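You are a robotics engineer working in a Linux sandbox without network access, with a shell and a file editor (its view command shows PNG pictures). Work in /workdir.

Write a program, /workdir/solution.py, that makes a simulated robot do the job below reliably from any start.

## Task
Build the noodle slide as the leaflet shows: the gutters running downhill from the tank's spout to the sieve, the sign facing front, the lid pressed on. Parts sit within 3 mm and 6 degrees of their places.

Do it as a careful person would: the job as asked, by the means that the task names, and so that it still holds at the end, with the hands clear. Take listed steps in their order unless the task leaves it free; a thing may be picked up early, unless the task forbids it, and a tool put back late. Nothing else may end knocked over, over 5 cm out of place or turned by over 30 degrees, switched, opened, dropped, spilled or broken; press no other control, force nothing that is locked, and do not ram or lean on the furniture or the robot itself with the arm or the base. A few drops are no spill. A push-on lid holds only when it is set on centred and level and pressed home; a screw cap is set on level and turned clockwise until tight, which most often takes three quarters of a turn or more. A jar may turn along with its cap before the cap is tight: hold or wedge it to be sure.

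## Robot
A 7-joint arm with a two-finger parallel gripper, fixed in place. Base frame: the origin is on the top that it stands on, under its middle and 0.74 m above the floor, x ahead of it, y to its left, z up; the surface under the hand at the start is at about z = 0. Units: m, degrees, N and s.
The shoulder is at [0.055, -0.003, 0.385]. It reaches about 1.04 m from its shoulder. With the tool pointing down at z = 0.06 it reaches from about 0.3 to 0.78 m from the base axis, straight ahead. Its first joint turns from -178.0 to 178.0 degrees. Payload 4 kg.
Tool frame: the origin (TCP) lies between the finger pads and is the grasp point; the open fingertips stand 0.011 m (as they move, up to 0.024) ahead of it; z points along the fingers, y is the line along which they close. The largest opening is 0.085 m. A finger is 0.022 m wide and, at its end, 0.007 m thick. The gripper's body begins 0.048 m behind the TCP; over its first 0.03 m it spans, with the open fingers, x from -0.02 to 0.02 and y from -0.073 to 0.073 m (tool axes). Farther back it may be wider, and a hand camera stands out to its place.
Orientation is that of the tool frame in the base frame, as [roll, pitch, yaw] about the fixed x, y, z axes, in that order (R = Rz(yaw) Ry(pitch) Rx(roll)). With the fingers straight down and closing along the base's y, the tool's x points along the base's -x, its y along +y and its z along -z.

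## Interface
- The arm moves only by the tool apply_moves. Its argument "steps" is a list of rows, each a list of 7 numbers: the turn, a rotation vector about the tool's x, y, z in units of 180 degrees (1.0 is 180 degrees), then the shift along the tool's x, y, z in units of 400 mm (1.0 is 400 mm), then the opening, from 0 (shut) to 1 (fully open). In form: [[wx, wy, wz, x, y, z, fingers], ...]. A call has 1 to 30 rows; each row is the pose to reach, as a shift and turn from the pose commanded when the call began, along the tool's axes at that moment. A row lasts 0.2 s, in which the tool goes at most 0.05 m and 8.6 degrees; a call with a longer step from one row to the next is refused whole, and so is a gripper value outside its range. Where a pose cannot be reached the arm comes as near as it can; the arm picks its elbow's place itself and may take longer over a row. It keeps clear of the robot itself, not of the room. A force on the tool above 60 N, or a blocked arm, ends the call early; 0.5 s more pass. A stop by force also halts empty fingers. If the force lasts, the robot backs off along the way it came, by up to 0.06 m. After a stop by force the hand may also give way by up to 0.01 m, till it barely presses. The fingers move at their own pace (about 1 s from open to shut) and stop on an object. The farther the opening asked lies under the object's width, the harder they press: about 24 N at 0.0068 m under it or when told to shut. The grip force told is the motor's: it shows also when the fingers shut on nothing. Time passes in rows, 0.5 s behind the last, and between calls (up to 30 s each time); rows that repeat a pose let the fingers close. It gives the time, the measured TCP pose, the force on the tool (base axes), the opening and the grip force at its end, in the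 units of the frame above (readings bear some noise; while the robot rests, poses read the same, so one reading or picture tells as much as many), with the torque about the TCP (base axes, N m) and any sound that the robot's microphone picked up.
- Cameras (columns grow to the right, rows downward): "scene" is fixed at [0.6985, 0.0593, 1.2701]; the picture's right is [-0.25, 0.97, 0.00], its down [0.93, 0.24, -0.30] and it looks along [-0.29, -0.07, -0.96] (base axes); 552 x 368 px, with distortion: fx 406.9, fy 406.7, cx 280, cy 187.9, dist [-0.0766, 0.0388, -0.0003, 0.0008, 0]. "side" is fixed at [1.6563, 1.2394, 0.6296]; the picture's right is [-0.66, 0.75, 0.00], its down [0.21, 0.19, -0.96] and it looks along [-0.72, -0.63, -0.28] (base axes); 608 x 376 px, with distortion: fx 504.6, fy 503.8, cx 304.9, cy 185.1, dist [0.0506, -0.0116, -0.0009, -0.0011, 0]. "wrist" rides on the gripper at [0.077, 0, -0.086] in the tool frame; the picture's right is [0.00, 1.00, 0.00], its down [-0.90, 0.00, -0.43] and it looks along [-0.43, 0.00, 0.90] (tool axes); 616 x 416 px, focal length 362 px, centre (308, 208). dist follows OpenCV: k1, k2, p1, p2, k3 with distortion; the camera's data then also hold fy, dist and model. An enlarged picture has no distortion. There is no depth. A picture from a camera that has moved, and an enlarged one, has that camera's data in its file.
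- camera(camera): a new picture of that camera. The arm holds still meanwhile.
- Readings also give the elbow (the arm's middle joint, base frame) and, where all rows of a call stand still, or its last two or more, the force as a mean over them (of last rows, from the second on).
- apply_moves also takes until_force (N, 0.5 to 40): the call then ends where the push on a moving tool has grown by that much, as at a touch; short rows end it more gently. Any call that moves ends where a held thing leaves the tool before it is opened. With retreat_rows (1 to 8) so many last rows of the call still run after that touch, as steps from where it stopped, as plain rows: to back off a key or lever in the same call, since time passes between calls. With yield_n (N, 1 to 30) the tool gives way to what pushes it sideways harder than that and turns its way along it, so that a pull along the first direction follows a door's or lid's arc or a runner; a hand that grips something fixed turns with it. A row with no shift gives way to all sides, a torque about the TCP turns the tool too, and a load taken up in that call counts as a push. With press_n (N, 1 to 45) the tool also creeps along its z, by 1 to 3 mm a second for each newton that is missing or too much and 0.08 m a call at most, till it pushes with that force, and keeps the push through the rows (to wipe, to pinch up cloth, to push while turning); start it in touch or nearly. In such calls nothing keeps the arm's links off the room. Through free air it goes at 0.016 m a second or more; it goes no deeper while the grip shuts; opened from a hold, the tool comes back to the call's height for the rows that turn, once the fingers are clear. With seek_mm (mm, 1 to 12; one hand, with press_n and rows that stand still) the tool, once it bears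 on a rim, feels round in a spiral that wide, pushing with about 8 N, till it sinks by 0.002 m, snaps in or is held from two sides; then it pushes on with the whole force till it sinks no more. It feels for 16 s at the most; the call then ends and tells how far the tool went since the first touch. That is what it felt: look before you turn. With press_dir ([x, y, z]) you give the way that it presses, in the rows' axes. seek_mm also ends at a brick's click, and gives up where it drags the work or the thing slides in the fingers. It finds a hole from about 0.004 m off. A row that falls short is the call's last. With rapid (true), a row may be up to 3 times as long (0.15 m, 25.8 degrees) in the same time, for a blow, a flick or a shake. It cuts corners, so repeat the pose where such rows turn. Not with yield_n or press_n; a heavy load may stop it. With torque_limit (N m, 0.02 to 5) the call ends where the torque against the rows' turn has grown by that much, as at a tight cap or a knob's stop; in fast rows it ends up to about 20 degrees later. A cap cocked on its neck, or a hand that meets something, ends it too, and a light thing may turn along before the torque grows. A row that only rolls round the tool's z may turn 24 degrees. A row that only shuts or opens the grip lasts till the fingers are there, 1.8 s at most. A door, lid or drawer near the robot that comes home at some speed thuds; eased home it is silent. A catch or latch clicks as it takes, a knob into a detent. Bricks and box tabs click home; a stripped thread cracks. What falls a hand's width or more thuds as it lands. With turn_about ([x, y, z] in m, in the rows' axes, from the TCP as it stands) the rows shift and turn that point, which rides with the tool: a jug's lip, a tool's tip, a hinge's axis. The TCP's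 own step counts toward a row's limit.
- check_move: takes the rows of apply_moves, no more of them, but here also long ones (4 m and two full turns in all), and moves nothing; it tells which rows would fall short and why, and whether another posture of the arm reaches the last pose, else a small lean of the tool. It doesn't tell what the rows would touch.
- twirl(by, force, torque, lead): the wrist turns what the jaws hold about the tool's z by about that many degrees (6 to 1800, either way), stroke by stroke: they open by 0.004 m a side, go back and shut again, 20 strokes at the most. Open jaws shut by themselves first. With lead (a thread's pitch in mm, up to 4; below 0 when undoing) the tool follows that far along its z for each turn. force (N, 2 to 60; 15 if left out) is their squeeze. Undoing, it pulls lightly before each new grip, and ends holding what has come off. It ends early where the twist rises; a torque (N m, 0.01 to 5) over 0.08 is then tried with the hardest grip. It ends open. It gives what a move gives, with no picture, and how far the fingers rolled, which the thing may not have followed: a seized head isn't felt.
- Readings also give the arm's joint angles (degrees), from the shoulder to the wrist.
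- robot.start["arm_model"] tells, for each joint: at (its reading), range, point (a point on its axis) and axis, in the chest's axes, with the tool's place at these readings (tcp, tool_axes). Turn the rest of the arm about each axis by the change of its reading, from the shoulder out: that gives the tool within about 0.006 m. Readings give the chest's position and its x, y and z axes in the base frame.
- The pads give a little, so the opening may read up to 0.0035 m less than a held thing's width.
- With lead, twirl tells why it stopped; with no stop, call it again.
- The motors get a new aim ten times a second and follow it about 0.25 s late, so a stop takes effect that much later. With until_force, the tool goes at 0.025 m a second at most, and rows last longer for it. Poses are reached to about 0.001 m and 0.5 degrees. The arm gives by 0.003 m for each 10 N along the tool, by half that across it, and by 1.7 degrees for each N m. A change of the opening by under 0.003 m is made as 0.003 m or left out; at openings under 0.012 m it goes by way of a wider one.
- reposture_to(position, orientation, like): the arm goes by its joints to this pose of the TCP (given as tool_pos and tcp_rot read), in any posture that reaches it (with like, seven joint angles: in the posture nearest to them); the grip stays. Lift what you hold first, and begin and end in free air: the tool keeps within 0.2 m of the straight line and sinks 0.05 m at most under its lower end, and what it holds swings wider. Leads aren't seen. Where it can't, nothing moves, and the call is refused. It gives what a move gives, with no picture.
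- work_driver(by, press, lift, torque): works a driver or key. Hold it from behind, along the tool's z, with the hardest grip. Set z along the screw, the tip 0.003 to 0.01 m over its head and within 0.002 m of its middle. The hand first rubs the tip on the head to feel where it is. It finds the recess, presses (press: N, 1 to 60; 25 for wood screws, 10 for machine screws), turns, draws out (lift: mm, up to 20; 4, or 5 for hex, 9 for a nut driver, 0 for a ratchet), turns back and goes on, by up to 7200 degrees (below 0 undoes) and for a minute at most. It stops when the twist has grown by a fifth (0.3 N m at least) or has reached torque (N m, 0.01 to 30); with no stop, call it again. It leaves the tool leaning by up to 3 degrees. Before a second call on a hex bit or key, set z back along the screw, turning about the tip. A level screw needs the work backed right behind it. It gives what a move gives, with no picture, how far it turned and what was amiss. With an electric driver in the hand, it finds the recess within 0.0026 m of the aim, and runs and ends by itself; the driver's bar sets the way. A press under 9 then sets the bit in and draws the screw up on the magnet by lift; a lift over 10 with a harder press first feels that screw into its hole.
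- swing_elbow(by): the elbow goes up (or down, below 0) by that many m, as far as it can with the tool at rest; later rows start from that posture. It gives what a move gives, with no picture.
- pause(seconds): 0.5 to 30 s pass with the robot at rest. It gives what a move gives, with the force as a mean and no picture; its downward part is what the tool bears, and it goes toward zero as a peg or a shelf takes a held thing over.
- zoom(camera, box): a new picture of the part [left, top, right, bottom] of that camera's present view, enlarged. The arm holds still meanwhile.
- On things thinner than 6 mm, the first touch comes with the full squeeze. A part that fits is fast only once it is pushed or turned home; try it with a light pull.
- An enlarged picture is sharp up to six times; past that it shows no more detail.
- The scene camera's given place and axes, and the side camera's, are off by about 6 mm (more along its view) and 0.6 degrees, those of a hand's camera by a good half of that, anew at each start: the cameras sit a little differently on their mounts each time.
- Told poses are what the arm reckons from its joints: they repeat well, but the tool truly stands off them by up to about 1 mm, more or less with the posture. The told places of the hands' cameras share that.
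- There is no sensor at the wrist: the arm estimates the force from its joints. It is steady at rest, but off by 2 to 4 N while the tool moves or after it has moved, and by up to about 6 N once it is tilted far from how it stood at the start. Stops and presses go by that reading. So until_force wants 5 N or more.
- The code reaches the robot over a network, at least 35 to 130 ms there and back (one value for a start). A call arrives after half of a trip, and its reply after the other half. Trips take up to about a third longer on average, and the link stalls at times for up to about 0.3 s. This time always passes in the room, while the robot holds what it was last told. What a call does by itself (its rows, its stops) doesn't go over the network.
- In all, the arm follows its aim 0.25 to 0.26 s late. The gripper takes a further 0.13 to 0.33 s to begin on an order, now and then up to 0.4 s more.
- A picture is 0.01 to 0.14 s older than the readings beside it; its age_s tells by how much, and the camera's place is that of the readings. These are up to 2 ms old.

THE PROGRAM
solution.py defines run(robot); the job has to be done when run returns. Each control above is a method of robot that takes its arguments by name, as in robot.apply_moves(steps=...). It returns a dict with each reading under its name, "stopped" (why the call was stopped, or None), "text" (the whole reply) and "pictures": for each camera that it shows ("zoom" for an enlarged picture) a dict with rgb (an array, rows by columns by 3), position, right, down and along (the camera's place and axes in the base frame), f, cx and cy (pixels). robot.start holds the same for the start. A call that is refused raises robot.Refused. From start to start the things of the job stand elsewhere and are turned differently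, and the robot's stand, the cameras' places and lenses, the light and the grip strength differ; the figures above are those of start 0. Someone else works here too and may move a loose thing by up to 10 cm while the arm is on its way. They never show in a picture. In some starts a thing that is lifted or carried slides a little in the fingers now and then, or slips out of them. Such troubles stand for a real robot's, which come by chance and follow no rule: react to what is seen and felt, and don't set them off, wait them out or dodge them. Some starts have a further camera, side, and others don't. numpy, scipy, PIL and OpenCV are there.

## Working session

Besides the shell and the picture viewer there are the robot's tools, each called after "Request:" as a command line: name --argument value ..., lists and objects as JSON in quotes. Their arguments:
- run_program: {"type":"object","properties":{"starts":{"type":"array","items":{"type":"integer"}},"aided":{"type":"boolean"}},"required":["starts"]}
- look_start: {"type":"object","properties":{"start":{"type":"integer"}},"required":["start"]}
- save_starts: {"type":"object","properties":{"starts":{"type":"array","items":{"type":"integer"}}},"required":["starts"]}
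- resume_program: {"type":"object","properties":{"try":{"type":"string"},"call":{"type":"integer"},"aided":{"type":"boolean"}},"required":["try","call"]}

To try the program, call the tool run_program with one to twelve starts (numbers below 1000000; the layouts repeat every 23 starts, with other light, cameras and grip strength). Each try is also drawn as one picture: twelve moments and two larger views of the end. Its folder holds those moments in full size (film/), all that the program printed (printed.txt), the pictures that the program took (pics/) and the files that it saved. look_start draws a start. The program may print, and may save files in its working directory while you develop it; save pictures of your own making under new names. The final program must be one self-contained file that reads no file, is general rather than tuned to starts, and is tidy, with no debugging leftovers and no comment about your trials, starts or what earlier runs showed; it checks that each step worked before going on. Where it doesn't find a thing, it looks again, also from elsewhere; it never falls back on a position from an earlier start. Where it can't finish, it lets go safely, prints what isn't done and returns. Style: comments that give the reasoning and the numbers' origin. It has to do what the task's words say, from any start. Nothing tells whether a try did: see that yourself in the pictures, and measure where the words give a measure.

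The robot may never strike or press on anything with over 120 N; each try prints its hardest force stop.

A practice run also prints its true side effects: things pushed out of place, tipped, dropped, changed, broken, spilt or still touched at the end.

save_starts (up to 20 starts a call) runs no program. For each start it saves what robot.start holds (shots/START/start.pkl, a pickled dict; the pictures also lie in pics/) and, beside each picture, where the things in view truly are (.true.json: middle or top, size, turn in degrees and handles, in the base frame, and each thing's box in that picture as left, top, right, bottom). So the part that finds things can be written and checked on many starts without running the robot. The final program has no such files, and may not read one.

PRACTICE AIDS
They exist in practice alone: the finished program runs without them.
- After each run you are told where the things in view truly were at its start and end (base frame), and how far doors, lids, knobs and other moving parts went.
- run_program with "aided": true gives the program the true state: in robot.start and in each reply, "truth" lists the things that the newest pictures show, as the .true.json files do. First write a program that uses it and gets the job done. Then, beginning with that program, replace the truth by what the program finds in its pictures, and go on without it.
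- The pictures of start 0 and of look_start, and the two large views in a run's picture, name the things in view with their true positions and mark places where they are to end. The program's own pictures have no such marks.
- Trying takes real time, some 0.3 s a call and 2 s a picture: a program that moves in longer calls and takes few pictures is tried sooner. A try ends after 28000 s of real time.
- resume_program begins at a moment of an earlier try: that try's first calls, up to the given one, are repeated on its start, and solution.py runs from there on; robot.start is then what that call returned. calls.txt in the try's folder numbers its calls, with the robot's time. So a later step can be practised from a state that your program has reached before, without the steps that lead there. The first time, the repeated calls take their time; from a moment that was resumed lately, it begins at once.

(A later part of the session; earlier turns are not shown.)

```bash
cd /workdir; cat src/c_space.py src/d_grips.py
```

```text
# ---------------------------------------------------------- reach and clearance

SHOULDER = np.array([0.06, 0.0, 0.385])  # this and the links' lengths are from arm_model
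UPPER_ARM, FOREARM, WRIST_TO_TCP = 0.4208, 0.3143, 0.3095
# Shoulder to wrist: the elbow's limits allow 0.243 to 0.735.
SHORTEST, LONGEST = 0.25, 0.724
MOST_BEND, MOST_ROLL = 114, 168  # the wrist's last two joints stop at 117 and 175 degrees
FAR = 0.03  # gaps wider than this are all equally good
STRIDE = np.array([2.5, 0.02, 0.02, 4, 4, 8])  # in each of polar's numbers, some 20 mm of movement


class Thing:
    def __init__(self, shape, frame=np.eye(4)):
        self.shape, self.pose = shape, frame
        self.fallen = False  # if so, it may lean on something
        self.close_up = False  # whether close pictures from two sides have shown it here

    @property
    def middle(self):
        return apply(self.pose, self.shape.centre)


class Obstacles:
    """The solids of some things, ready for many distance checks."""

    def __init__(self, things):
        solids = [(thing.pose @ frame, half, round_, owner) for owner, thing in enumerate(things)
                  for frame, half, round_ in thing.shape.solids]
        frames, self.halves, self.round, self.owners = map(np.array, zip(*solids))
        self.axes, self.centres = frames[:, :3, :3], frames[:, :3, 3]
        self.own_stand = np.array([thing.shape is STAND for thing in things])
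        bounds = self.halves.copy()
        bounds[self.round, :2] = bounds[self.round, :2].sum(1, keepdims=True)
        self.bounds = np.einsum("sij,sj->si", np.abs(self.axes), bounds)

    def distances(self, centres, margin):
        """From each solid within `margin` of the points to each point, and whose those solids are."""
        low, high = centres.min(0) - margin, centres.max(0) + margin
        near = ((self.centres + self.bounds > low) & (self.centres - self.bounds < high)).all(1)
        local = (centres - self.centres[near, None]) @ self.axes[near]
        halves, round_ = self.halves[near, None], self.round[near]
        beyond = np.abs(local) - halves
        off_wall = np.hypot(local[round_, :, 0], local[round_, :, 1]) - halves[round_, :, 0]
        beyond[round_, :, 0] = -1
        beyond[round_, :, 1] = np.abs(off_wall) - halves[round_, :, 1]
        return np.linalg.norm(np.maximum(beyond, 0), axis=2) + np.minimum(beyond.max(2), 0), self.owners[near]

    def ball_gaps(self, centres, radii):
        """For each thing, its least distance to any of the balls, up to FAR."""
        distances, owners = self.distances(centres, radii.max() + FAR)
        result = np.full(len(self.own_stand), FAR)
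        np.minimum.at(result, owners, (distances - radii).min(1, initial=FAR))
        return result

    def overlap(self, thing):
        """The share of a thing that lies inside these."""
        return (self.distances(apply(thing.pose, thing.shape.balls[:, :3]), 0)[0] < 0).any(0).mean()

    def part_gaps(self, shape, frame):
        return self.ball_gaps(apply(frame, shape.balls[:, :3]), shape.balls[:, 3])

    def gaps(self, tool, hand, load=None):
        """The same for the hand, the forearm and `load`, a thing posed in the tool frame."""
        elbow, wrist = elbow_and_wrist(tool)
        # The robot swings its elbow clear of its own stand by itself.
        forearm = self.ball_gaps(np.linspace(wrist, elbow, 7), np.linspace(0.055, 0.07, 7))
        result = np.minimum(np.where(self.own_stand, FAR, forearm), self.part_gaps(hand, tool))
        return np.minimum(result, self.part_gaps(load.shape, tool @ load.pose)) if load else result


def elbow_and_wrist(tools):
    """Where these joints are with the elbow straight up, the arm's usual posture."""
    wrist = tools[..., :3, 3] - WRIST_TO_TCP * tools[..., :3, 2]
    span = np.linalg.norm(wrist - SHOULDER, axis=-1, keepdims=True)
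    along = (wrist - SHOULDER) / span
    foot = (UPPER_ARM ** 2 - FOREARM ** 2 + span ** 2) / (2 * span)
    upward = unit(UP - along * along[..., 2:])
    return SHOULDER + foot * along + np.sqrt(np.maximum(UPPER_ARM ** 2 - foot ** 2, 0)) * upward, wrist


def polar(tools):
    """Tool poses as the arm sees them: the wrist's bearing and distance, the TCP's height,
    then the tool's tilt (two numbers) and spin relative to the plane of the arm."""
    wrist = tools[..., :3, 3] - WRIST_TO_TCP * tools[..., :3, 2] - SHOULDER
    bearing = np.arctan2(wrist[..., 1], wrist[..., 0])
    axes = Rotation.from_rotvec(-bearing[..., None] * UP).as_matrix() @ tools[..., :3, :3]
    hinge = np.cross(-UP, axes[..., 2])
    tilt = unit(hinge) * np.arccos(np.clip(-axes[..., 2, 2:], -1, 1))
    upright = Rotation.from_rotvec(-tilt).as_matrix() @ axes
    spin = np.degrees(np.arctan2(upright[..., 1, 0], upright[..., 0, 0]))
    return np.stack([np.degrees(bearing), np.hypot(wrist[..., 0], wrist[..., 1]), tools[..., 2, 3],
                     np.degrees(tilt[..., 0]), np.degrees(tilt[..., 1]), spin], -1)


def unpolar(bearing, distance, height, tilt_x, tilt_y, spin):
    """The inverse of polar; the wrist is moved in or out as far as the arm's reach demands."""
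    tool = (turn("z", bearing) @ nudge(np.radians([0, 0, 0, tilt_x, tilt_y, 0]))
            @ turn("z", spin) @ turn("x", 180))
    rise = height - WRIST_TO_TCP * tool[2, 2] - SHOULDER[2]
    distance = np.clip(distance, *np.sqrt(np.maximum(np.square([SHORTEST, LONGEST]) - rise ** 2, 0.01)))
    wrist = SHOULDER + apply(turn("z", bearing), np.array([distance, 0, rise]))
    return pose(wrist + WRIST_TO_TCP * tool[:3, 2], tool[:3, :3])


def wrist_angles(tools):
    """The wrist's bend, the part of it that is towards the base, and the last joint's roll."""
    elbow, wrist = elbow_and_wrist(tools)
    forearm, (x, y, z) = unit(wrist - elbow), np.moveaxis(tools[..., :3, :3], -1, 0)
    hinge, ahead = np.cross(forearm, z), (forearm * z).sum(-1)
    return np.degrees([np.arctan2(np.linalg.norm(hinge, axis=-1), ahead),
                       np.arctan2((hinge * unit(np.cross(UP, wrist - SHOULDER))).sum(-1), ahead),
                       np.arctan2((hinge * x).sum(-1), -(hinge * y).sum(-1))])


def leeways(tools):
    """How far the arm is from its limits: in its stretch (mm), the wrist's two stops and its roll.

    One of those stops is the straight wrist: passing it, the wrist may flip over.
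    """
    span = np.linalg.norm(elbow_and_wrist(tools)[1] - SHOULDER, axis=-1)
    (bend, inward, roll), spin = wrist_angles(tools), polar(tools)[..., 5]
    roll = np.maximum(np.abs(spin), np.abs(spin + wrap(roll - spin)))
    return np.array([np.minimum(span - SHORTEST, LONGEST - span) / MM, MOST_BEND - bend, inward,
                     MOST_ROLL - roll])


def strain(tools):
    """A cost for awkward tool poses, infinite for those out of reach."""
    stretch, _, inward, roll = spare = leeways(tools)
    bearing, _, _, tilt_x, tilt_y, spin = np.moveaxis(np.abs(polar(tools)), -1, 0)
    # Some 45 degrees before the roll's end, the arm starts to swing its elbow sideways.
    cost = (np.hypot(tilt_x, tilt_y) / 40 + tilt_x / 80 + spin / 300 + np.maximum(48 - roll, 0) / 12
            + np.maximum(20 - inward, 0) / 20 + np.maximum(30 - stretch, 0) / 30)
    return np.where((spare.min(0) > 3) & (bearing < 135), cost, np.inf)


def line(start, end, step=0.01):
    """Poses from `start` to `end`, about `step` or 2 degrees apart, without the first."""
    distance, angle = apart(start, end)
    count = 1 + int(max(distance / step, angle / 2))
    return [between(start, end, share) for share in np.linspace(0, 1, count + 1)[1:]]


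def stations(first, last, stride=STRIDE / 2):
    return np.linspace(first, last, 2 + int(np.abs((last - first) / stride).max()))


def wander(first, last, passable):
    """The corners of a way between two polar poses: trees of random moves grow from both till they meet."""
    def clear(point):
        return passable(unpolar(*point)[None])

    def grow(tree, target):
        way = tree[np.linalg.norm(([way[-1] for way in tree] - target) / STRIDE, axis=1).argmin()]
        ways = [way + [point] for point in itertools.takewhile(clear, stations(way[-1], target)[1:])]
        tree += ways
        return ways[-1] if ways else way

    low, high = np.minimum(first, last) - 6 * STRIDE, np.maximum(first, last) + 6 * STRIDE
    high[2], trees, random = 0.6, ([[first]], [[last]]), np.random.default_rng(0)
    for order in (1, -1) * 300:
        ours, theirs = trees[::order]
        way = grow(ours, random.uniform(low, high))
        rest = grow(theirs, way[-1])
        if np.allclose(way[-1], rest[-1]):
            corners = (way + rest[-2::-1])[::order]
            for at in range(len(corners) - 2, 0, -1):
                if all(map(clear, stations(corners[at - 1], corners[at + 1]))):
                    del corners[at]
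            return corners
    return None


def route(start, end, hand, load, obstacles, area, lowest):
    """Legs of a way between two poses: up, round the base and down again.

    Takes the lowest such way that keeps 25 mm clear, or else 12 mm; failing that, any way round.
    A load is kept away from the table's open edges, over which it could fall.
    """
    def passable(tools, margin=0.015, slope=0.03):
        # Close to either end, the way needn't be roomier than that end is.
        return (leeways(tools).T > least_leeways).all() and all(
            (obstacles.gaps(tool, hand, load) >= np.minimum(margin, np.minimum(
                *(gaps + slope * apart(tool, at)[0] for at, gaps in ends)))).all() for tool in tools)

    def arc(level, bulge):
        numbers = stations(first, last, STRIDE)
        numbers[:, 1] += bulge * np.sin(np.linspace(0, np.pi, len(numbers)))
        numbers[:, 2] = np.linspace(max(level, first[2]), max(level, last[2]), len(numbers))
        return np.array([unpolar(*row) for row in numbers])

    def risk(bulge):
        x, y, _ = (arc(0, bulge) @ load.pose)[:, :3, 3].T
        to_edge = np.min([area[1, 0] - x, y - area[0, 1], area[1, 1] - y], 0)
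        return 2.5 * np.maximum(0.18 - to_edge, 0).mean()

    first, last = polar(start), polar(end)
    ends = [(tool, obstacles.gaps(tool, hand, load) - MM) for tool in (start, end)]
    least_leeways = np.minimum(leeways(np.array([start, end])).min(1), 0) - 1
    bulges = {bulge: 0.5 * abs(bulge) + (risk(bulge) if load else 0)
              for bulge in (0, 0.04, -0.04, 0.08, -0.08, -0.13, 0.16)}
    levels = np.arange(max(min(first[2], last[2]), lowest), 0.64, 0.03)
    ways = sorted(itertools.product(levels, bulges), key=lambda way: way[0] + bulges[way[1]])
    for margin, way in itertools.product((0.025, 0.012), ways):
        tools = arc(*way)
        passed = [*tools[1:-1], *line(start, tools[0], 0.02), *line(end, tools[-1], 0.02)]
        if passable(np.array(passed), margin, 4 * margin):
            return [line(start, tools[0]), list(tools[1:]), line(tools[-1], end)]
    corners = wander(first, last, passable)
    return corners and [[unpolar(*row) for row in stations(a, b)] for a, b in zip(corners, corners[1:])]


# ---------------------------------------------------------------------- grips

HOVER = 0.075  # backed off this far, the hand has its grasp point mid-picture
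# The corners of the camera, the wrist and the fingertips: one of them is first to meet the table.
HAND_CORNERS = np.array([[103, 0, -77], [-59, 0, -79], [10, 0, 20], [-10, 0, 20]]) * MM
LENS = np.array([77, 0, -86]) * MM  # along x, it sees from 4 degrees to -55 degrees off the tool's z


class Grip:
    """The tool's pose in a part's frame, with the part's width and the opening to come in with (mm)."""

    def __init__(self, frame, width, opening, cost=0.0):
        self.pose, self.width, self.opening, self.cost = frame, width, opening, cost

    @property
    def hand(self):
        return hand_shape(self.opening, round(self.width))


def pinches(point, width, depth, headings, pitches, rolls=(0,), margins=(9, 4), cost=0.0):
    """Grips from above at `point`, which lies `depth` behind the fingertips.

    The heading is the camera's side; the pitch turns the hand about its closing line.
    """
    result = []
    for heading, pitch, roll, margin in itertools.product(headings, pitches, rolls, margins):
        frame = (at_mm(*point) @ turn("z", heading) @ turn("x", 180 + roll) @ turn("y", pitch)
                 @ at_mm(z=depth - fingertip(width)))
        extra = abs(roll) / 15 + (margins[0] - margin) / 6
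        result.append(Grip(frame, width, round(min(width + 2 * margin, 85)), cost + extra))
    return result


def top_grips(shape):
    """Grips for a part that stands upright, without those that its symmetry gives."""
    slight = (0, -8, 8, -16, 16, -24, 24, -32, 32)
    steep = slight + (-45, 45, -60, 60, -75, 75, -90, 90)
    if shape is CUP:
        return pinches((0, 0, 33), 49, 15, [0], steep)
    if shape is TANK:
        # With the spout on the camera's side, the tank's turn can be seen in the hand.
        return [grip for heading in range(-180, 180, 15) for grip in pinches(
            (0, 0, 62), 56, 16, [heading], steep, cost=max(abs(heading) - 40, 0) / 40)]
    if shape is LID:
        return [grip for depth in (5, 3) for grip in pinches(
            (0, 0, 20), 17.8, depth, [0], slight, cost=(5 - depth) / 4)]
    if shape in (TUB, SIEVE):
        # Both are wider than the hand opens, so it pinches the wall; the sieve's is 10 mm deep.
        radius, width, height, depths = (52.4, 5.2, 26, [10]) if shape is TUB else (53.7, 4.1, 32, [4, 2])
        return [grip for depth in depths for grip in pinches(
            (radius, 0, height), width, depth, (90, -90), slight, margins=(7, 4), cost=(depths[0] - depth) / 4)]
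    if shape is GUTTER:
        # Taken a little towards the camera's end, that end stays in the picture.
        return [grip for side in (1, -1) for grip in pinches(
            apply(GUTTER_RIM, np.array([side * 12 * MM, 0, 0])) / MM, 44, 15, [90 - side * 90], slight,
            rolls=(0, -8, 8, -16, 16, -24, 24), margins=(7, 3))]
    if shape is SIGN:
        sites = itertools.product(((152, 0), (120, 0.3), (90, 0.6)), (14, 6, 3), ((39.8, 90), (11, 0)))
        return [grip for (height, cost), depth, (width, heading) in sites for grip in pinches(
            (0, 0, height), width, depth, [heading], range(-105, 106, 15), cost=cost + (14 - depth) / 20)]
    return [grip for depth in (16, 9) for grip in pinches(
        (0, 0, shape.height / MM - TENON - 17), 29, depth, range(0, 90, 15), steep, cost=(16 - depth) / 10)]


def side_grips(shape):
    """Grips from all sides, for a part that has fallen over."""
    if shape is GUTTER:  # across the channel, or by the foot
        sites = [((x, 0, 37 - x / 11), 44, [8], (0, 180), 0) for x in (-12, 12)]
        sites += [((0, y, z), 34, (8, 2), (90, 270), 0.3) for y in (-10, 0, 10) for z in (3, 6)]
        sites += [((0, 0, 8), 34, [6], (0, 180), 0.3)]
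    elif shape is LID:  # by the knob, or across the disc
        sites = [((0, 0, 20), 17.8, [4], [0], 0)] + [((0, 0, z), 57.8, (8, 4), [0], 1) for z in (9.5, 14)]
    elif shape is SIEVE:  # across its bottom
        sites = [((0, 0, 5), 77, (8, 4), [0], 1)]
    elif shape is CUP:
        sites = [((0, 0, height), 49, (12, 6), [0], 0) for height in (14, 24, 34)]
    elif shape is TANK:
        sites = [((0, 0, height), 56, (12, 6), range(0, 360, 15), 0) for height in (48, 62)]
    elif shape.turns == 4:  # held far from its middle, a lying pole may swing in the fingers
        middle = shape.height / MM / 2
        sites = [((0, 0, middle + lever), 29, (10, 5), range(0, 90, 15), lever / 60)
                 for lever in np.arange(0, middle - 22, 30)]
    else:
        sites = []
    return [grip for point, width, depths, headings, cost in sites for depth in depths for grip in pinches(
        point, width, depth, headings, range(-180, 180, 15), cost=0.3 + cost + (depths[0] - depth) / 10)]


@functools.cache
def grips(shape, upright):
    """The grips for which the open hand can slide over the part without touching it."""
    part = Obstacles([Thing(shape)])
    return [grip for grip in top_grips(shape) + ([] if upright else side_grips(shape))
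            if all(part.part_gaps(grip.hand, grip.pose @ shift(z=-back))[0] > 0.5 * MM
                   for back in (0, 0.02, 0.045, HOVER))]


def either_end_up(shape, frame):
    """A pole's two ends are alike, so it has two poses where any other part has one."""
    return [frame, frame @ shift(z=shape.height) @ turn("x", 180)] if shape.turns == 4 else [frame]


@functools.cache
def symmetries(shape):
    """The turns that bring a part onto itself; for a round part, one every 15 degrees."""
    count = shape.turns or 24
    return np.array([end @ turn("z", 360 * step / count)
                     for end in either_end_up(shape, np.eye(4)) for step in range(count)])


def nearest_alike(shape, frame, reference):
    """Of the poses that look like `frame`, the one turned most like `reference`."""
    frame = max(either_end_up(shape, frame), key=lambda end: end[:3, 2] @ reference[:3, 2])
    step = inverse(frame) @ reference
    angle = np.degrees(np.arctan2(step[1, 0] - step[0, 1], step[0, 0] + step[1, 1]))
    return frame @ turn("z", round(angle * shape.turns / 360) * 360 / shape.turns if shape.turns else angle)


def reach(tools, most_tilt):
    """The strain at these grasp poses and on the way in; infinite where the hand is in the table."""
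    above = (tools[..., 2, :3] @ HAND_CORNERS.T).min(-1) + tools[..., 2, 3] > 0
    above &= -tools[..., 2, 2] > np.cos(np.radians(most_tilt))
    costs = np.full(above.shape, np.inf)
    if above.any():
        costs[above] = np.maximum(strain(tools[above]), strain(tools[above] @ shift(z=-HOVER)))
    return costs


def crowding(tool, grip, obstacles):
    """A cost for how close the hand comes to things on its way in to `tool`, and up from there."""
    gaps, back = 0.02, tool @ shift(z=-HOVER)
    for frame in (tool, tool @ shift(z=-0.02), tool @ shift(z=-0.045), back, raised(tool, 0.03),
                  raised(tool, 0.08), raised(back, 0.08)):
        gaps = np.minimum(gaps, obstacles.gaps(frame, grip.hand))
        if gaps.min() < 0.5 * MM:
            return np.inf
    return (3 * (1 - gaps / 0.02) ** 3).sum()


def hidden(point, tool, obstacles):
    """Whether the hand camera can't see this point."""
    x, _, z = apply(inverse(tool), point) - LENS
    sight = np.linspace(apply(tool, LENS), point, 25)[:-2]
    return (not -52 < np.degrees(np.arctan2(x, z)) < 1
            or obstacles.distances(sight, 0.01)[0].min(initial=1) < 3 * MM)


class Seat:
    """A place for a part: what carries it, where in that thing's frame, and how deep it goes in (mm).

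    A part that is let go leaning comes to rest in another seat, `rest`.
    """

    def __init__(self, carrier, frame, depth=0, cost=0.0, rest=None):
        self.carrier, self.frame, self.depth, self.cost = carrier, frame, depth, cost
        self.rest = rest or self
        self.most_tilt = 35 if carrier.shape is TANK and depth else 107  # the lid is pressed from above

    @property
    def pose(self):
        return self.carrier.pose @ self.frame


def plan(shape, choices, start, goals, stops, obstacles, shunned):
    """The cheapest way to bring a part from `start` (None: it is held) to one of the goals.

    It may be put down at up to two of the stops for a new grip. Returns the cost, the first grip, the
    first seat and the part's turn in that seat; or None. Reach is cheap to judge and clearance is
    not, so clearance is worked out only along the way that is best on what is known so far.
    """
    seats = [Seat(Thing(shape), np.eye(4) if start is None else start, cost=np.inf), *goals, *stops]
    arrived = [seat in goals for seat in seats]
    rests = [seats.index(seat if seat in goals else seat.rest) for seat in seats]
    seat_costs, grip_costs = (np.array([each.cost for each in group]) for group in (seats, choices))
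    holds = symmetries(shape) @ np.array([grip.pose for grip in choices])[:, None]
    costs = np.array([reach(seat.pose @ holds, seat.most_tilt) for seat in seats])  # by seat, grip and symmetry
    known = np.zeros(costs.shape, bool)
    if start is None:
        costs[0], known[0] = 0, True
    least = costs.min(2)
    while True:
        # Backwards from the goals: for each grip the best seat, then for each seat the best grip.
        ahead, tables = np.full(len(seats), np.inf), []
        for _ in range(3 if stops else 1):
            putting = least + (np.where(arrived, 0, ahead) + seat_costs)[:, None]
            taking = least[rests] + grip_costs + putting.min(0)
            ahead = taking.min(1)
            tables.append((taking.argmin(1), putting.argmin(0)))
        if ahead[0] == np.inf:
            return None
        at, way = 0, []
        for best_grip, best_seat in reversed(tables):
            if not arrived[at]:
                which = best_grip[at]
                way += [(row, which, costs[row, which].argmin()) for row in (rests[at], best_seat[which])]
                at = best_seat[which]
        if all(known[entry] for entry in way):
            (_, which, first), (at, _, second) = way[:2]
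            grip = Grip(holds[which, first], choices[which].width, choices[which].opening)
            return ahead[0], grip, seats[at], symmetries(shape)[second] @ inverse(symmetries(shape)[first])
        at, which, variant = entry = next(entry for entry in way if not known[entry])
        part, tool = seats[at].pose @ symmetries(shape)[variant], seats[at].pose @ holds[which, variant]
        costs[entry] += crowding(tool, choices[which], obstacles) + 1.5 * sum(
            distance < 0.04 and angle < 25 for distance, angle in (apart(tool, other) for other in shunned))
        # The camera has to see the part and, above all, the end of it that goes into a seat.
        costs[entry] += 2 * hidden(apply(part, shape.centre), tool, obstacles)
        costs[entry] += 6 * (seats[at].depth == TENON and hidden(apply(part, 0.03 * UP), tool, obstacles))
        known[entry], least[at, which] = True, costs[at, which].min()
```

```bash
cd /workdir; cat src/e_colours.py src/f_sight.py src/g_search.py
```

```text
# -------------------------------------------------------------------- colours

# Each colour is a mixture of Gaussians, fitted to labelled pictures. A row holds the share in
# per cent, then the means and the spreads of warmth, greenness and brightness (see `tones`),
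# in hundredths and relative to the table top.
COLOURS = {
    TABLE: [(58, 0, 0, 0, 4, 1, 18), (35, 0, 0, -25, 5, 1, 25), (6, 7, 2, -67, 5, 2, 32),
            (1, 26, 4, -85, 12, 3, 74)],
    WOOD: [(48, 70, 9, 34, 5, 1, 13), (28, 77, 10, 21, 4, 1, 17), (12, 68, 8, -39, 10, 2, 45),
           (7, 92, 12, -48, 14, 2, 35), (6, 58, 8, 43, 6, 3, 12)],
    CREAM: [(34, 66, 14, 16, 5, 2, 20), (23, 77, 17, -21, 6, 2, 41), (22, 57, 11, 35, 6, 2, 17),
            (12, 90, 22, -77, 8, 4, 40), (8, 49, 9, -40, 14, 3, 40)],
    GREEN: [(36, 88, 46, -10, 8, 4, 24), (33, 77, 37, -33, 12, 6, 42), (19, 57, 27, -27, 9, 5, 25),
            (8, 101, 52, -88, 12, 12, 41), (4, 41, 20, -55, 13, 5, 43)],
    NODE: [(54, 86, 37, -58, 7, 3, 33), (46, 76, 32, -64, 7, 3, 34)],
    BROWN: [(46, 66, -3, -67, 16, 3, 32), (29, 90, 3, -71, 11, 4, 26), (17, 115, 9, -112, 16, 5, 38),
            (9, 79, -1, -139, 18, 5, 27)],
    WHITE: [(60, 28, 2, -23, 6, 1, 41), (19, 23, 1, 44, 4, 1, 21), (9, 11, 0, -25, 8, 1, 33),
            (6, 48, 4, 15, 8, 2, 27), (6, 51, 4, -68, 14, 3, 55)],
    BLUE: [(38, -53, -10, -73, 17, 3, 32), (24, 10, -10, -44, 13, 3, 27), (20, 43, -1, -28, 14, 4, 40),
           (18, -26, -5, -64, 12, 2, 28)],
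    WEAVE: [(52, 97, 14, -17, 7, 2, 26), (25, 87, 9, -36, 8, 3, 37), (23, 115, 17, -69, 11, 4, 35)],
    HOLE: [(37, 99, 13, -82, 8, 2, 32), (35, 81, 9, -52, 9, 2, 33), (27, 126, 20, -122, 15, 5, 36)],
    PAPER: [(65, 36, 2, 30, 4, 1, 19), (35, 63, 8, -18, 28, 6, 29)],
    PRINT: [(59, 22, 0, 26, 11, 3, 27), (41, -35, -9, -52, 32, 4, 36)],
}
TONE_LOW, TONE_STEP, TONE_BINS = np.array([-1.6, -0.5, -2.6]), np.array([0.035, 0.02, 0.12]), (110, 70, 32)


def tones(rgb):
    """In logarithms, exposure and colour cast only add a constant to these three."""
    red, green, blue = np.moveaxis(np.log(rgb.astype(np.float32) + 4), -1, 0)
    return np.stack([red - blue, green - (red + blue) / 2, green], -1)


@functools.cache
def evidence_table():
    """For each bin of tones, the logarithm of each colour's probability."""
    centres = TONE_LOW + (np.indices(TONE_BINS).reshape(3, -1).T + 0.5) * TONE_STEP
    density = np.zeros((len(centres), UNKNOWN + 1), np.float32)
    for colour, rows in COLOURS.items():
        for share, *numbers in np.array(rows) / 100:
            mean, spread = numbers[:3], numbers[3:]
            density[:, colour] += share / np.prod(spread) * np.exp(-0.5 * (((centres - mean) / spread) ** 2).sum(1))
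    density[-1, [WOOD, CREAM, WHITE, PAPER, PRINT]] = 300, 200, 100, 100, 100  # the bin for glare
    density[:, UNKNOWN] = 1.0  # tones that fit nothing speak for no colour
    table = np.log(density / density.sum(1, keepdims=True) + 0.004)
    table[:, UNKNOWN] = -1.5
    return table


# ---------------------------------------------------------------------- sight

class View:
    """A picture of the hand camera, with the hand as it stood in it.

    `mount` is the camera's error on its mount; all views share the one array.
    """

    def __init__(self, picture, hand, mount):
        axes = np.stack([picture[name] for name in ("right", "down", "along")], 1)
        self.told = pose(picture["position"], Rotation.from_matrix(axes).as_matrix())
        self.mount, self.hand = mount, hand
        self.focal, self.centre = picture["f"], np.array([picture["cx"], picture["cy"]])
        self.size = np.array(picture["rgb"].shape[1::-1])
        smooth = cv2.GaussianBlur(picture["rgb"].astype(np.float32), (0, 0), 0.7)
        self.image, self.tones, self.bins = np.sqrt(smooth) * 16, tones(smooth), None
        self.glaring = smooth.max(2) > 250

    @property
    def camera(self):
        return self.told @ self.mount

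    def balance(self, table_tone):
        index = ((self.tones - table_tone - TONE_LOW) / TONE_STEP).astype(int)
        self.bins = np.ravel_multi_index(np.moveaxis(index, -1, 0), TONE_BINS, mode="clip")
        self.bins[self.glaring] = -1
        return self

    def evidence(self, pixels, colours):
        column, row = np.moveaxis(np.clip(pixels, 0, self.size - 1).astype(int), -1, 0)
        return evidence_table()[self.bins[row, column], colours]

    def project(self, points):
        local = apply(inverse(self.camera), points)
        return local[..., :2] / np.maximum(local[..., 2:], 0.005) * self.focal + self.centre

    def shows(self, pixels, margin=3):
        return ((pixels > margin) & (pixels < self.size - margin)).all(-1)

    def grid(self, step):
        return np.stack(np.meshgrid(*(np.arange(step / 2, size, step) for size in self.size)), -1)

    def render(self, things, pixels):
        """Depth, colour and index of the thing that each pixel should show."""
        rays = np.c_[(pixels.reshape(-1, 2) - self.centre) / self.focal, np.ones(pixels.size // 2)]
        found = cast([*things, self.hand], self.camera, rays)
        return [values.reshape(pixels.shape[:-1]) for values in found]


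def cast(things, camera, rays):
    depth, colour, owner = np.full(len(rays), np.inf), np.full(len(rays), UNKNOWN), np.full(len(rays), -1)
    for index, thing in enumerate(things):
        shape, frame = thing.shape, inverse(camera) @ thing.pose
        vertices = apply(frame, shape.vertices)
        near = np.arange(len(rays))
        if vertices[:, 2].min() > 0.005:
            flat = vertices[:, :2] / vertices[:, 2:]
            near = near[((rays[:, :2] > flat.min(0)) & (rays[:, :2] < flat.max(0))).all(1)]
        if not len(near):
            continue
        quads, normals = vertices[shape.faces], shape.normals @ frame[:3, :3].T
        offsets = (normals * quads[:, 0]).sum(1)
        front = np.nonzero(offsets < 0)[0]
        # A ray passes through a face if it lies on the inner side of all four of its edges.
        fences = np.cross(quads[front], np.roll(quads[front], -1, 1)).astype(np.float32)
        inside = np.ones((len(near), len(front)), bool)
        for fence in fences.transpose(1, 2, 0):
            inside &= rays[near].astype(np.float32) @ fence <= 0
        ray, face = np.nonzero(inside)
        ray, face = near[ray], front[face]
        distance = offsets[face] / np.minimum((rays[ray] * normals[face]).sum(1), -1e-9)
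        np.minimum.at(depth, ray, distance)
        first = distance == depth[ray]
        colour[ray[first]], owner[ray[first]] = shape.colours[face[first]], index
    return depth, colour, owner


def outline(view, thing, scene, spacing):
    """Points on the thing's visible edges, their pixels, and the directions across the edges there."""
    shape, eye = thing.shape, view.camera[:3, 3]
    vertices = apply(thing.pose, shape.vertices)
    facing = (shape.normals @ thing.pose[:3, :3].T * (vertices[shape.faces[:, 0]] - eye)).sum(1) < 0
    left, right = facing[shape.edges[:, 2]], facing[shape.edges[:, 3]]
    starts, ends = vertices[shape.edges[(left != right) | (left & shape.marked), :2].T]
    sights = (starts + ends) / 2 - eye
    lengths = np.linalg.norm(np.cross(ends - starts, sights), axis=1) / (sights ** 2).sum(1) * view.focal
    passed = np.r_[0, np.cumsum(lengths)]
    marks = np.arange(spacing / 2, passed[-1], spacing)
    edge = np.searchsorted(passed, marks) - 1
    along = (ends - starts)[edge]
    points = starts[edge] + along * ((marks - passed[edge]) / lengths[edge])[:, None]
    pixels, depth = view.project(points), apply(inverse(view.camera), points)[:, 2]
    keep = view.shows(pixels) & (depth > 0.02)
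    keep[keep] = view.render(scene, pixels[keep])[0] > depth[keep] - 0.7 * MM
    tangent = unit(view.project(points + unit(along) * 0.1 * MM) - pixels)
    return points[keep], pixels[keep], (tangent[:, ::-1] * [1, -1])[keep]


def match_edges(view, thing, scene, reach):
    """Looks for the thing's edges up to `reach` (m) from where they should be.

    Returns the edge points, how their pixels move across the edge for a move of the point,
    how far off the edge was found (pixels), the weight of that find and the search width.
    """
    pixel_size = max(np.linalg.norm(thing.middle - view.camera[:3, 3]), 0.1) / view.focal
    spacing = np.clip(thing.shape.radius / pixel_size / 25, 2.5, 7)
    points, pixels, across = outline(view, thing, scene, spacing)
    width = int(np.clip(reach / pixel_size, 2, 30)) + 1
    steps, sides = np.arange(-width, width + 1), np.array([-5, -3, -1.5, 1.5, 3, 5])
    _, colours, owners = view.render(scene, pixels[:, None] + across[:, None] * sides[:, None])
    keep = (owners != len(scene)).all(1)  # the hand's model is too rough to trust its outline
    points, pixels, across, colours = points[keep], pixels[keep], across[keep], colours[keep]
    if not len(points):
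        return None

    def across_edge(offsets):
        return pixels[:, None] + across[:, None] * offsets[:, None]

    line_ = (across_edge(np.arange(-width - 1, width + 2)) - 0.5).astype(np.float32)
    tangent = (across[:, None, ::-1] * [1, -1]).astype(np.float32)
    profile = sum(cv2.remap(view.image, line_ + tangent * off, None, cv2.INTER_LINEAR,
                            borderMode=cv2.BORDER_REPLICATE) for off in (-1.5, 0, 1.5)) / 3
    slope = np.linalg.norm(profile[:, 2:] - profile[:, :-2], axis=2) / 2
    likeness = np.mean([view.evidence(across_edge(steps + side), colours[:, [k]])
                        for k, side in enumerate(sides)], 0)
    peak = (slope[:, 1:-1] >= slope[:, :-2]) & (slope[:, 1:-1] >= slope[:, 2:])
    merit = likeness + np.log(np.minimum(slope, 20) + 1) - (steps / width) ** 2
    row, best = np.arange(len(points)), np.where(peak, merit[:, 1:-1], -np.inf).argmax(1) + 1
    before, at, after = slope[row, best - 1], slope[row, best], slope[row, best + 1]
    offsets = steps[best] + np.clip(0.5 * (before - after) / np.minimum(before - 2 * at + after, -1e-6), -1, 1)
    weights = peak.any(1) * np.clip((at - 1.5) / 5, 0, 1) * np.clip((likeness[row, best] + 4) / 2, 0, 1)
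    if reach > 2 * MM:  # in a wide search, a crease within one colour is easily mistaken
        weights[(colours[:, 1:5] == colours[:, [1]]).all(1)] *= 0.3
    local = apply(inverse(view.camera), points)
    motion = np.c_[across, -(across * local[:, :2]).sum(1) / local[:, 2]] * view.focal / local[:, 2:]
    return points, motion @ view.camera[:3, :3].T, offsets, weights, np.full(len(points), width)


# How far a pose may be off: shifts along x, y, z in mm, then turns about them in degrees.
RESTING, ANYHOW, KNOWN_MOUNT = (20, 20, 0.2, 0.1, 0.1, 20), (20,) * 6, (1e-3,) * 6


def fit(things, views, scene, spread=RESTING, reaches=(8, 5, 3, 1.8, 1.2), axes=np.eye(3), mount=KNOWN_MOUNT):
    """Moves the things as one body, and the camera's mount, till the edges lie on those in the views."""
    spreads = np.r_[spread, mount] * np.tile(np.repeat([MM, np.radians(1)], 3), 2)
    total = np.zeros(12)
    for reach in reaches:
        rows, found, pivot = [], [], pose(things[0].middle, axes)
        for thing, view in itertools.product(things, views):
            match = match_edges(view, thing, scene, reach * MM)
            if match:
                points, motion, *result = match
                of_body, of_camera = motion @ axes, -motion @ view.camera[:3, :3]
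                rows.append(np.c_[of_body, np.cross(apply(inverse(pivot), points), of_body),
                                  of_camera, np.cross(apply(inverse(view.camera), points), of_camera)])
                found.append(result)
        if not rows:
            return
        rows, step = np.concatenate(rows) * spreads, np.zeros(12)
        offsets, weights, widths = np.concatenate(found, 1)
        for scale in (1.0, 0.5, 0.3, 0.2, 0.2):  # ever less trust in edges that disagree with the rest
            trust = weights / (1 + ((offsets - rows @ step) / (scale * widths)) ** 2)
            step = np.linalg.solve(rows.T * trust @ rows + np.eye(12), rows.T @ (trust * offsets) - total)
        total += step
        for thing in things:
            thing.pose = pivot @ nudge((step * spreads)[:6]) @ inverse(pivot) @ thing.pose
        views[0].mount[:] = views[0].mount @ nudge((step * spreads)[6:])


# ------------------------------------------------------------- finding things

CELL = 0.005
WORK_AREA = np.array([[-0.25, -0.85], [0.8, 0.85]])  # corners of all that the arm can reach


def table_tone(views):
    """The table top's tone: it is the bluest thing that fills much of the pictures."""
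    seen = np.concatenate([view.tones[:view.size[1] * 3 // 5:4, ::4].reshape(-1, 3) for view in views])
    warmth = np.percentile(seen[:, 0], 10)
    return np.median(seen[np.abs(seen[:, 0] - warmth) < 0.1], 0)


def from_above(view, image, area, height):
    """A coarse map of the picture, laid out on the level plane at `height`; x runs down the rows."""
    scale = image.shape[1] / view.size[0]
    lens = np.array([[view.focal, 0, view.centre[0]], [0, view.focal, view.centre[1]], [0, 0, 1]])
    lens = np.array([[scale, 0, -0.5], [0, scale, -0.5], [0, 0, 1]]) @ lens
    plane = np.array([[0, CELL, area[0, 0]], [CELL, 0, area[0, 1]], [0, 0, height], [0, 0, 1]])
    size = np.ceil((area[1] - area[0]) / CELL).astype(int)
    warp = lens @ inverse(view.camera)[:3] @ plane
    result = cv2.warpPerspective(image.astype(np.float32), warp, size[::-1].tolist(),
                                 flags=cv2.INTER_LINEAR | cv2.WARP_INVERSE_MAP)
    ahead = np.arange(size[0])[:, None] * warp[2, 1] + np.arange(size[1]) * warp[2, 0] + warp[2, 2] > 0
    return result * ahead


def find_table(views):
    """The table's corners: the bounds of the largest patch of its colour."""
    votes = sum(from_above(view, view.evidence(view.grid(2), TABLE) > -0.7, WORK_AREA, 0) for view in views)
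    patch = cv2.morphologyEx((votes > 0.5).astype(np.uint8), cv2.MORPH_OPEN, np.ones((7, 7)))
    _, _, boxes, _ = cv2.connectedComponentsWithStats(cv2.morphologyEx(patch, cv2.MORPH_CLOSE, np.ones((9, 9))))
    y, x, width, length, _ = max(boxes[1:], key=lambda box: box[4])
    return WORK_AREA[0] + np.array([[x, y], [x + length, y + width]]) * CELL


def lying_ways(shape):
    """The ways, other than upright, in which a part can lie on a level top."""
    if shape is SIGN:  # on a face, propped up by its collar, or on an edge
        return [turn("x", 92.5), turn("y", 90)]
    if shape is GUTTER:  # on a rim and its foot, or on both rims
        return [turn("x", 83), turn("x", -83), turn("x", 180) @ turn("y", -5)]
    if shape is TANK:  # with its spout up or to a side, or on its mouth
        return [turn("y", -90) @ turn("z", angle) for angle in (0, 60, -60, 115, -115)] + [turn("x", 180)]
    if shape is LID:  # on its knob and rim, or on its knob alone
        return [turn("x", 143), turn("x", 180)]
    if shape is CUP:
        return [turn("x", 90), turn("x", 180)]
    return [turn("x", 90 if shape.turns == 4 else 180)]


def resting(shape, ways, heights=(0,)):
    """The poses in which the shape, turned in these ways, reaches down to these heights (mm)."""
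    return [shift(z=height * MM - apply(way, shape.vertices)[:, 2].min()) @ way
            for way in ways for height in heights]


def surface_dots(shape, rest):
    """About 150 points that show from above, each with its colour and its weight."""
    thing, dots = Thing(shape, rest), []
    rays = np.c_[np.mgrid[-40:41, -40:41].reshape(2, -1).T / 40 * shape.radius / 3, np.ones(81 ** 2)]
    for bearing in range(45, 360, 90):
        camera = pose(thing.middle) @ turn("z", bearing) @ turn("x", 158) @ shift(z=-3)
        depth, colour, owner = cast([thing], camera, rays)
        dots.append(np.c_[apply(camera, rays[owner == 0] * depth[owner == 0, None]), colour[owner == 0]])
    dots = np.random.default_rng(0).permutation(np.concatenate(dots))[:150]
    dots = np.c_[dots, np.ones(len(dots))]
    if shape is LEAFLET:  # the wall has its colour too, so it is known by where the paper ends
        rim = [(0.012, y, 0) for y in np.linspace(-0.2, 0.2, 40)]
        rim += [(-0.55 * z, y, z) for z in np.linspace(0, 0.15, 15) for y in (-0.222, 0.222)]
        dots = np.r_[dots, [(*point, PAPER, -1) for point in rim]]
    return dots


def candidates(shape, ways, views, scene, area, count):
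    """The poses in which the shape best explains what the scene so far leaves unexplained."""
    margin = int(2.1 * shape.radius / CELL) + 1
    padded = area + np.array([[-margin], [margin]]) * CELL
    size = np.ceil((padded[1] - padded[0]) / CELL).astype(int) - 2 * margin
    pictures = []
    for view in views:
        pixels = view.grid(4)
        depth, expected, owner = view.render(scene, pixels)
        slope = np.dstack([(pixels - view.centre) / view.focal, np.ones(depth.shape)]) @ view.camera[2, :3]
        front = np.where(owner == len(scene), 9, view.camera[2, 3] + slope * np.minimum(depth, 9))
        own = {colour: view.evidence(pixels, colour) for colour in set(shape.colours)}
        # Seen from another side, a dot may show another of the shape's colours.
        any_own, known = np.max(list(own.values()), 0) - 1.5, view.evidence(pixels, expected)
        pictures.append((view, front, {c: np.maximum(own[c], any_own) - known for c in own}))

    @functools.cache
    def layer(level, colour):
        total, seen = 0, 0
        for view, front, gains in pictures:
            open_ = front < level * CELL + 0.015
            total += from_above(view, gains[colour] * open_, padded, level * CELL)
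            seen += from_above(view, open_, padded, level * CELL)
        return total / (seen + 0.5)

    found = []
    for way in ways:
        dots = surface_dots(shape, way)
        dots[:, :2] -= apply(way, shape.centre)[:2]
        upright = abs(way[2, 2]) > 0.999
        span = 360 if not upright else 360 / shape.turns if shape.turns else 1
        steps = int(np.ceil(span / 360 * np.linalg.norm(dots[:, :2], axis=1).max() * 2 * np.pi / 0.012))
        for yaw in np.arange(steps) * span / steps:
            score = np.zeros(size, np.float32)
            cells = np.round(np.c_[apply(turn("z", yaw), dots[:, :3]) / CELL + [margin, margin, 0], dots[:, 3:]])
            for x, y, level, colour, weight in cells.astype(int).tolist():
                score += weight * layer(level, colour)[x:x + size[0], y:y + size[1]]
            for _ in range(2):
                x, y = np.unravel_index(score.argmax(), size)
                place = area[0] + np.array([x, y]) * CELL
                frame = shift(*place) @ turn("z", yaw) @ shift(*-apply(way, shape.centre)[:2]) @ way
                found.append((score[x, y] / len(dots), frame))
                score[max(x - 5, 0):x + 6, max(y - 5, 0):y + 6] = -np.inf
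    result = []
    for score, frame in sorted(found, key=lambda entry: -entry[0]):
        if len(result) < count and score > 0.3 and all(
                distance > 0.02 or angle > 40 for distance, angle in (apart(frame, other) for _, other in result)):
            result.append((score, frame))
    return result


def agreement(thing, views, scene):
    """The share of the thing's edges that the views bear out, and how many edge points they show."""
    matches = [match for view in views if (match := match_edges(view, thing, scene, 2 * MM))]
    if not matches:
        return 0.0, 0
    offsets, weights, widths = np.concatenate([match[2:] for match in matches], 1)
    return (weights * np.exp(-(offsets / (0.45 * widths)) ** 2)).mean(), len(offsets)
```

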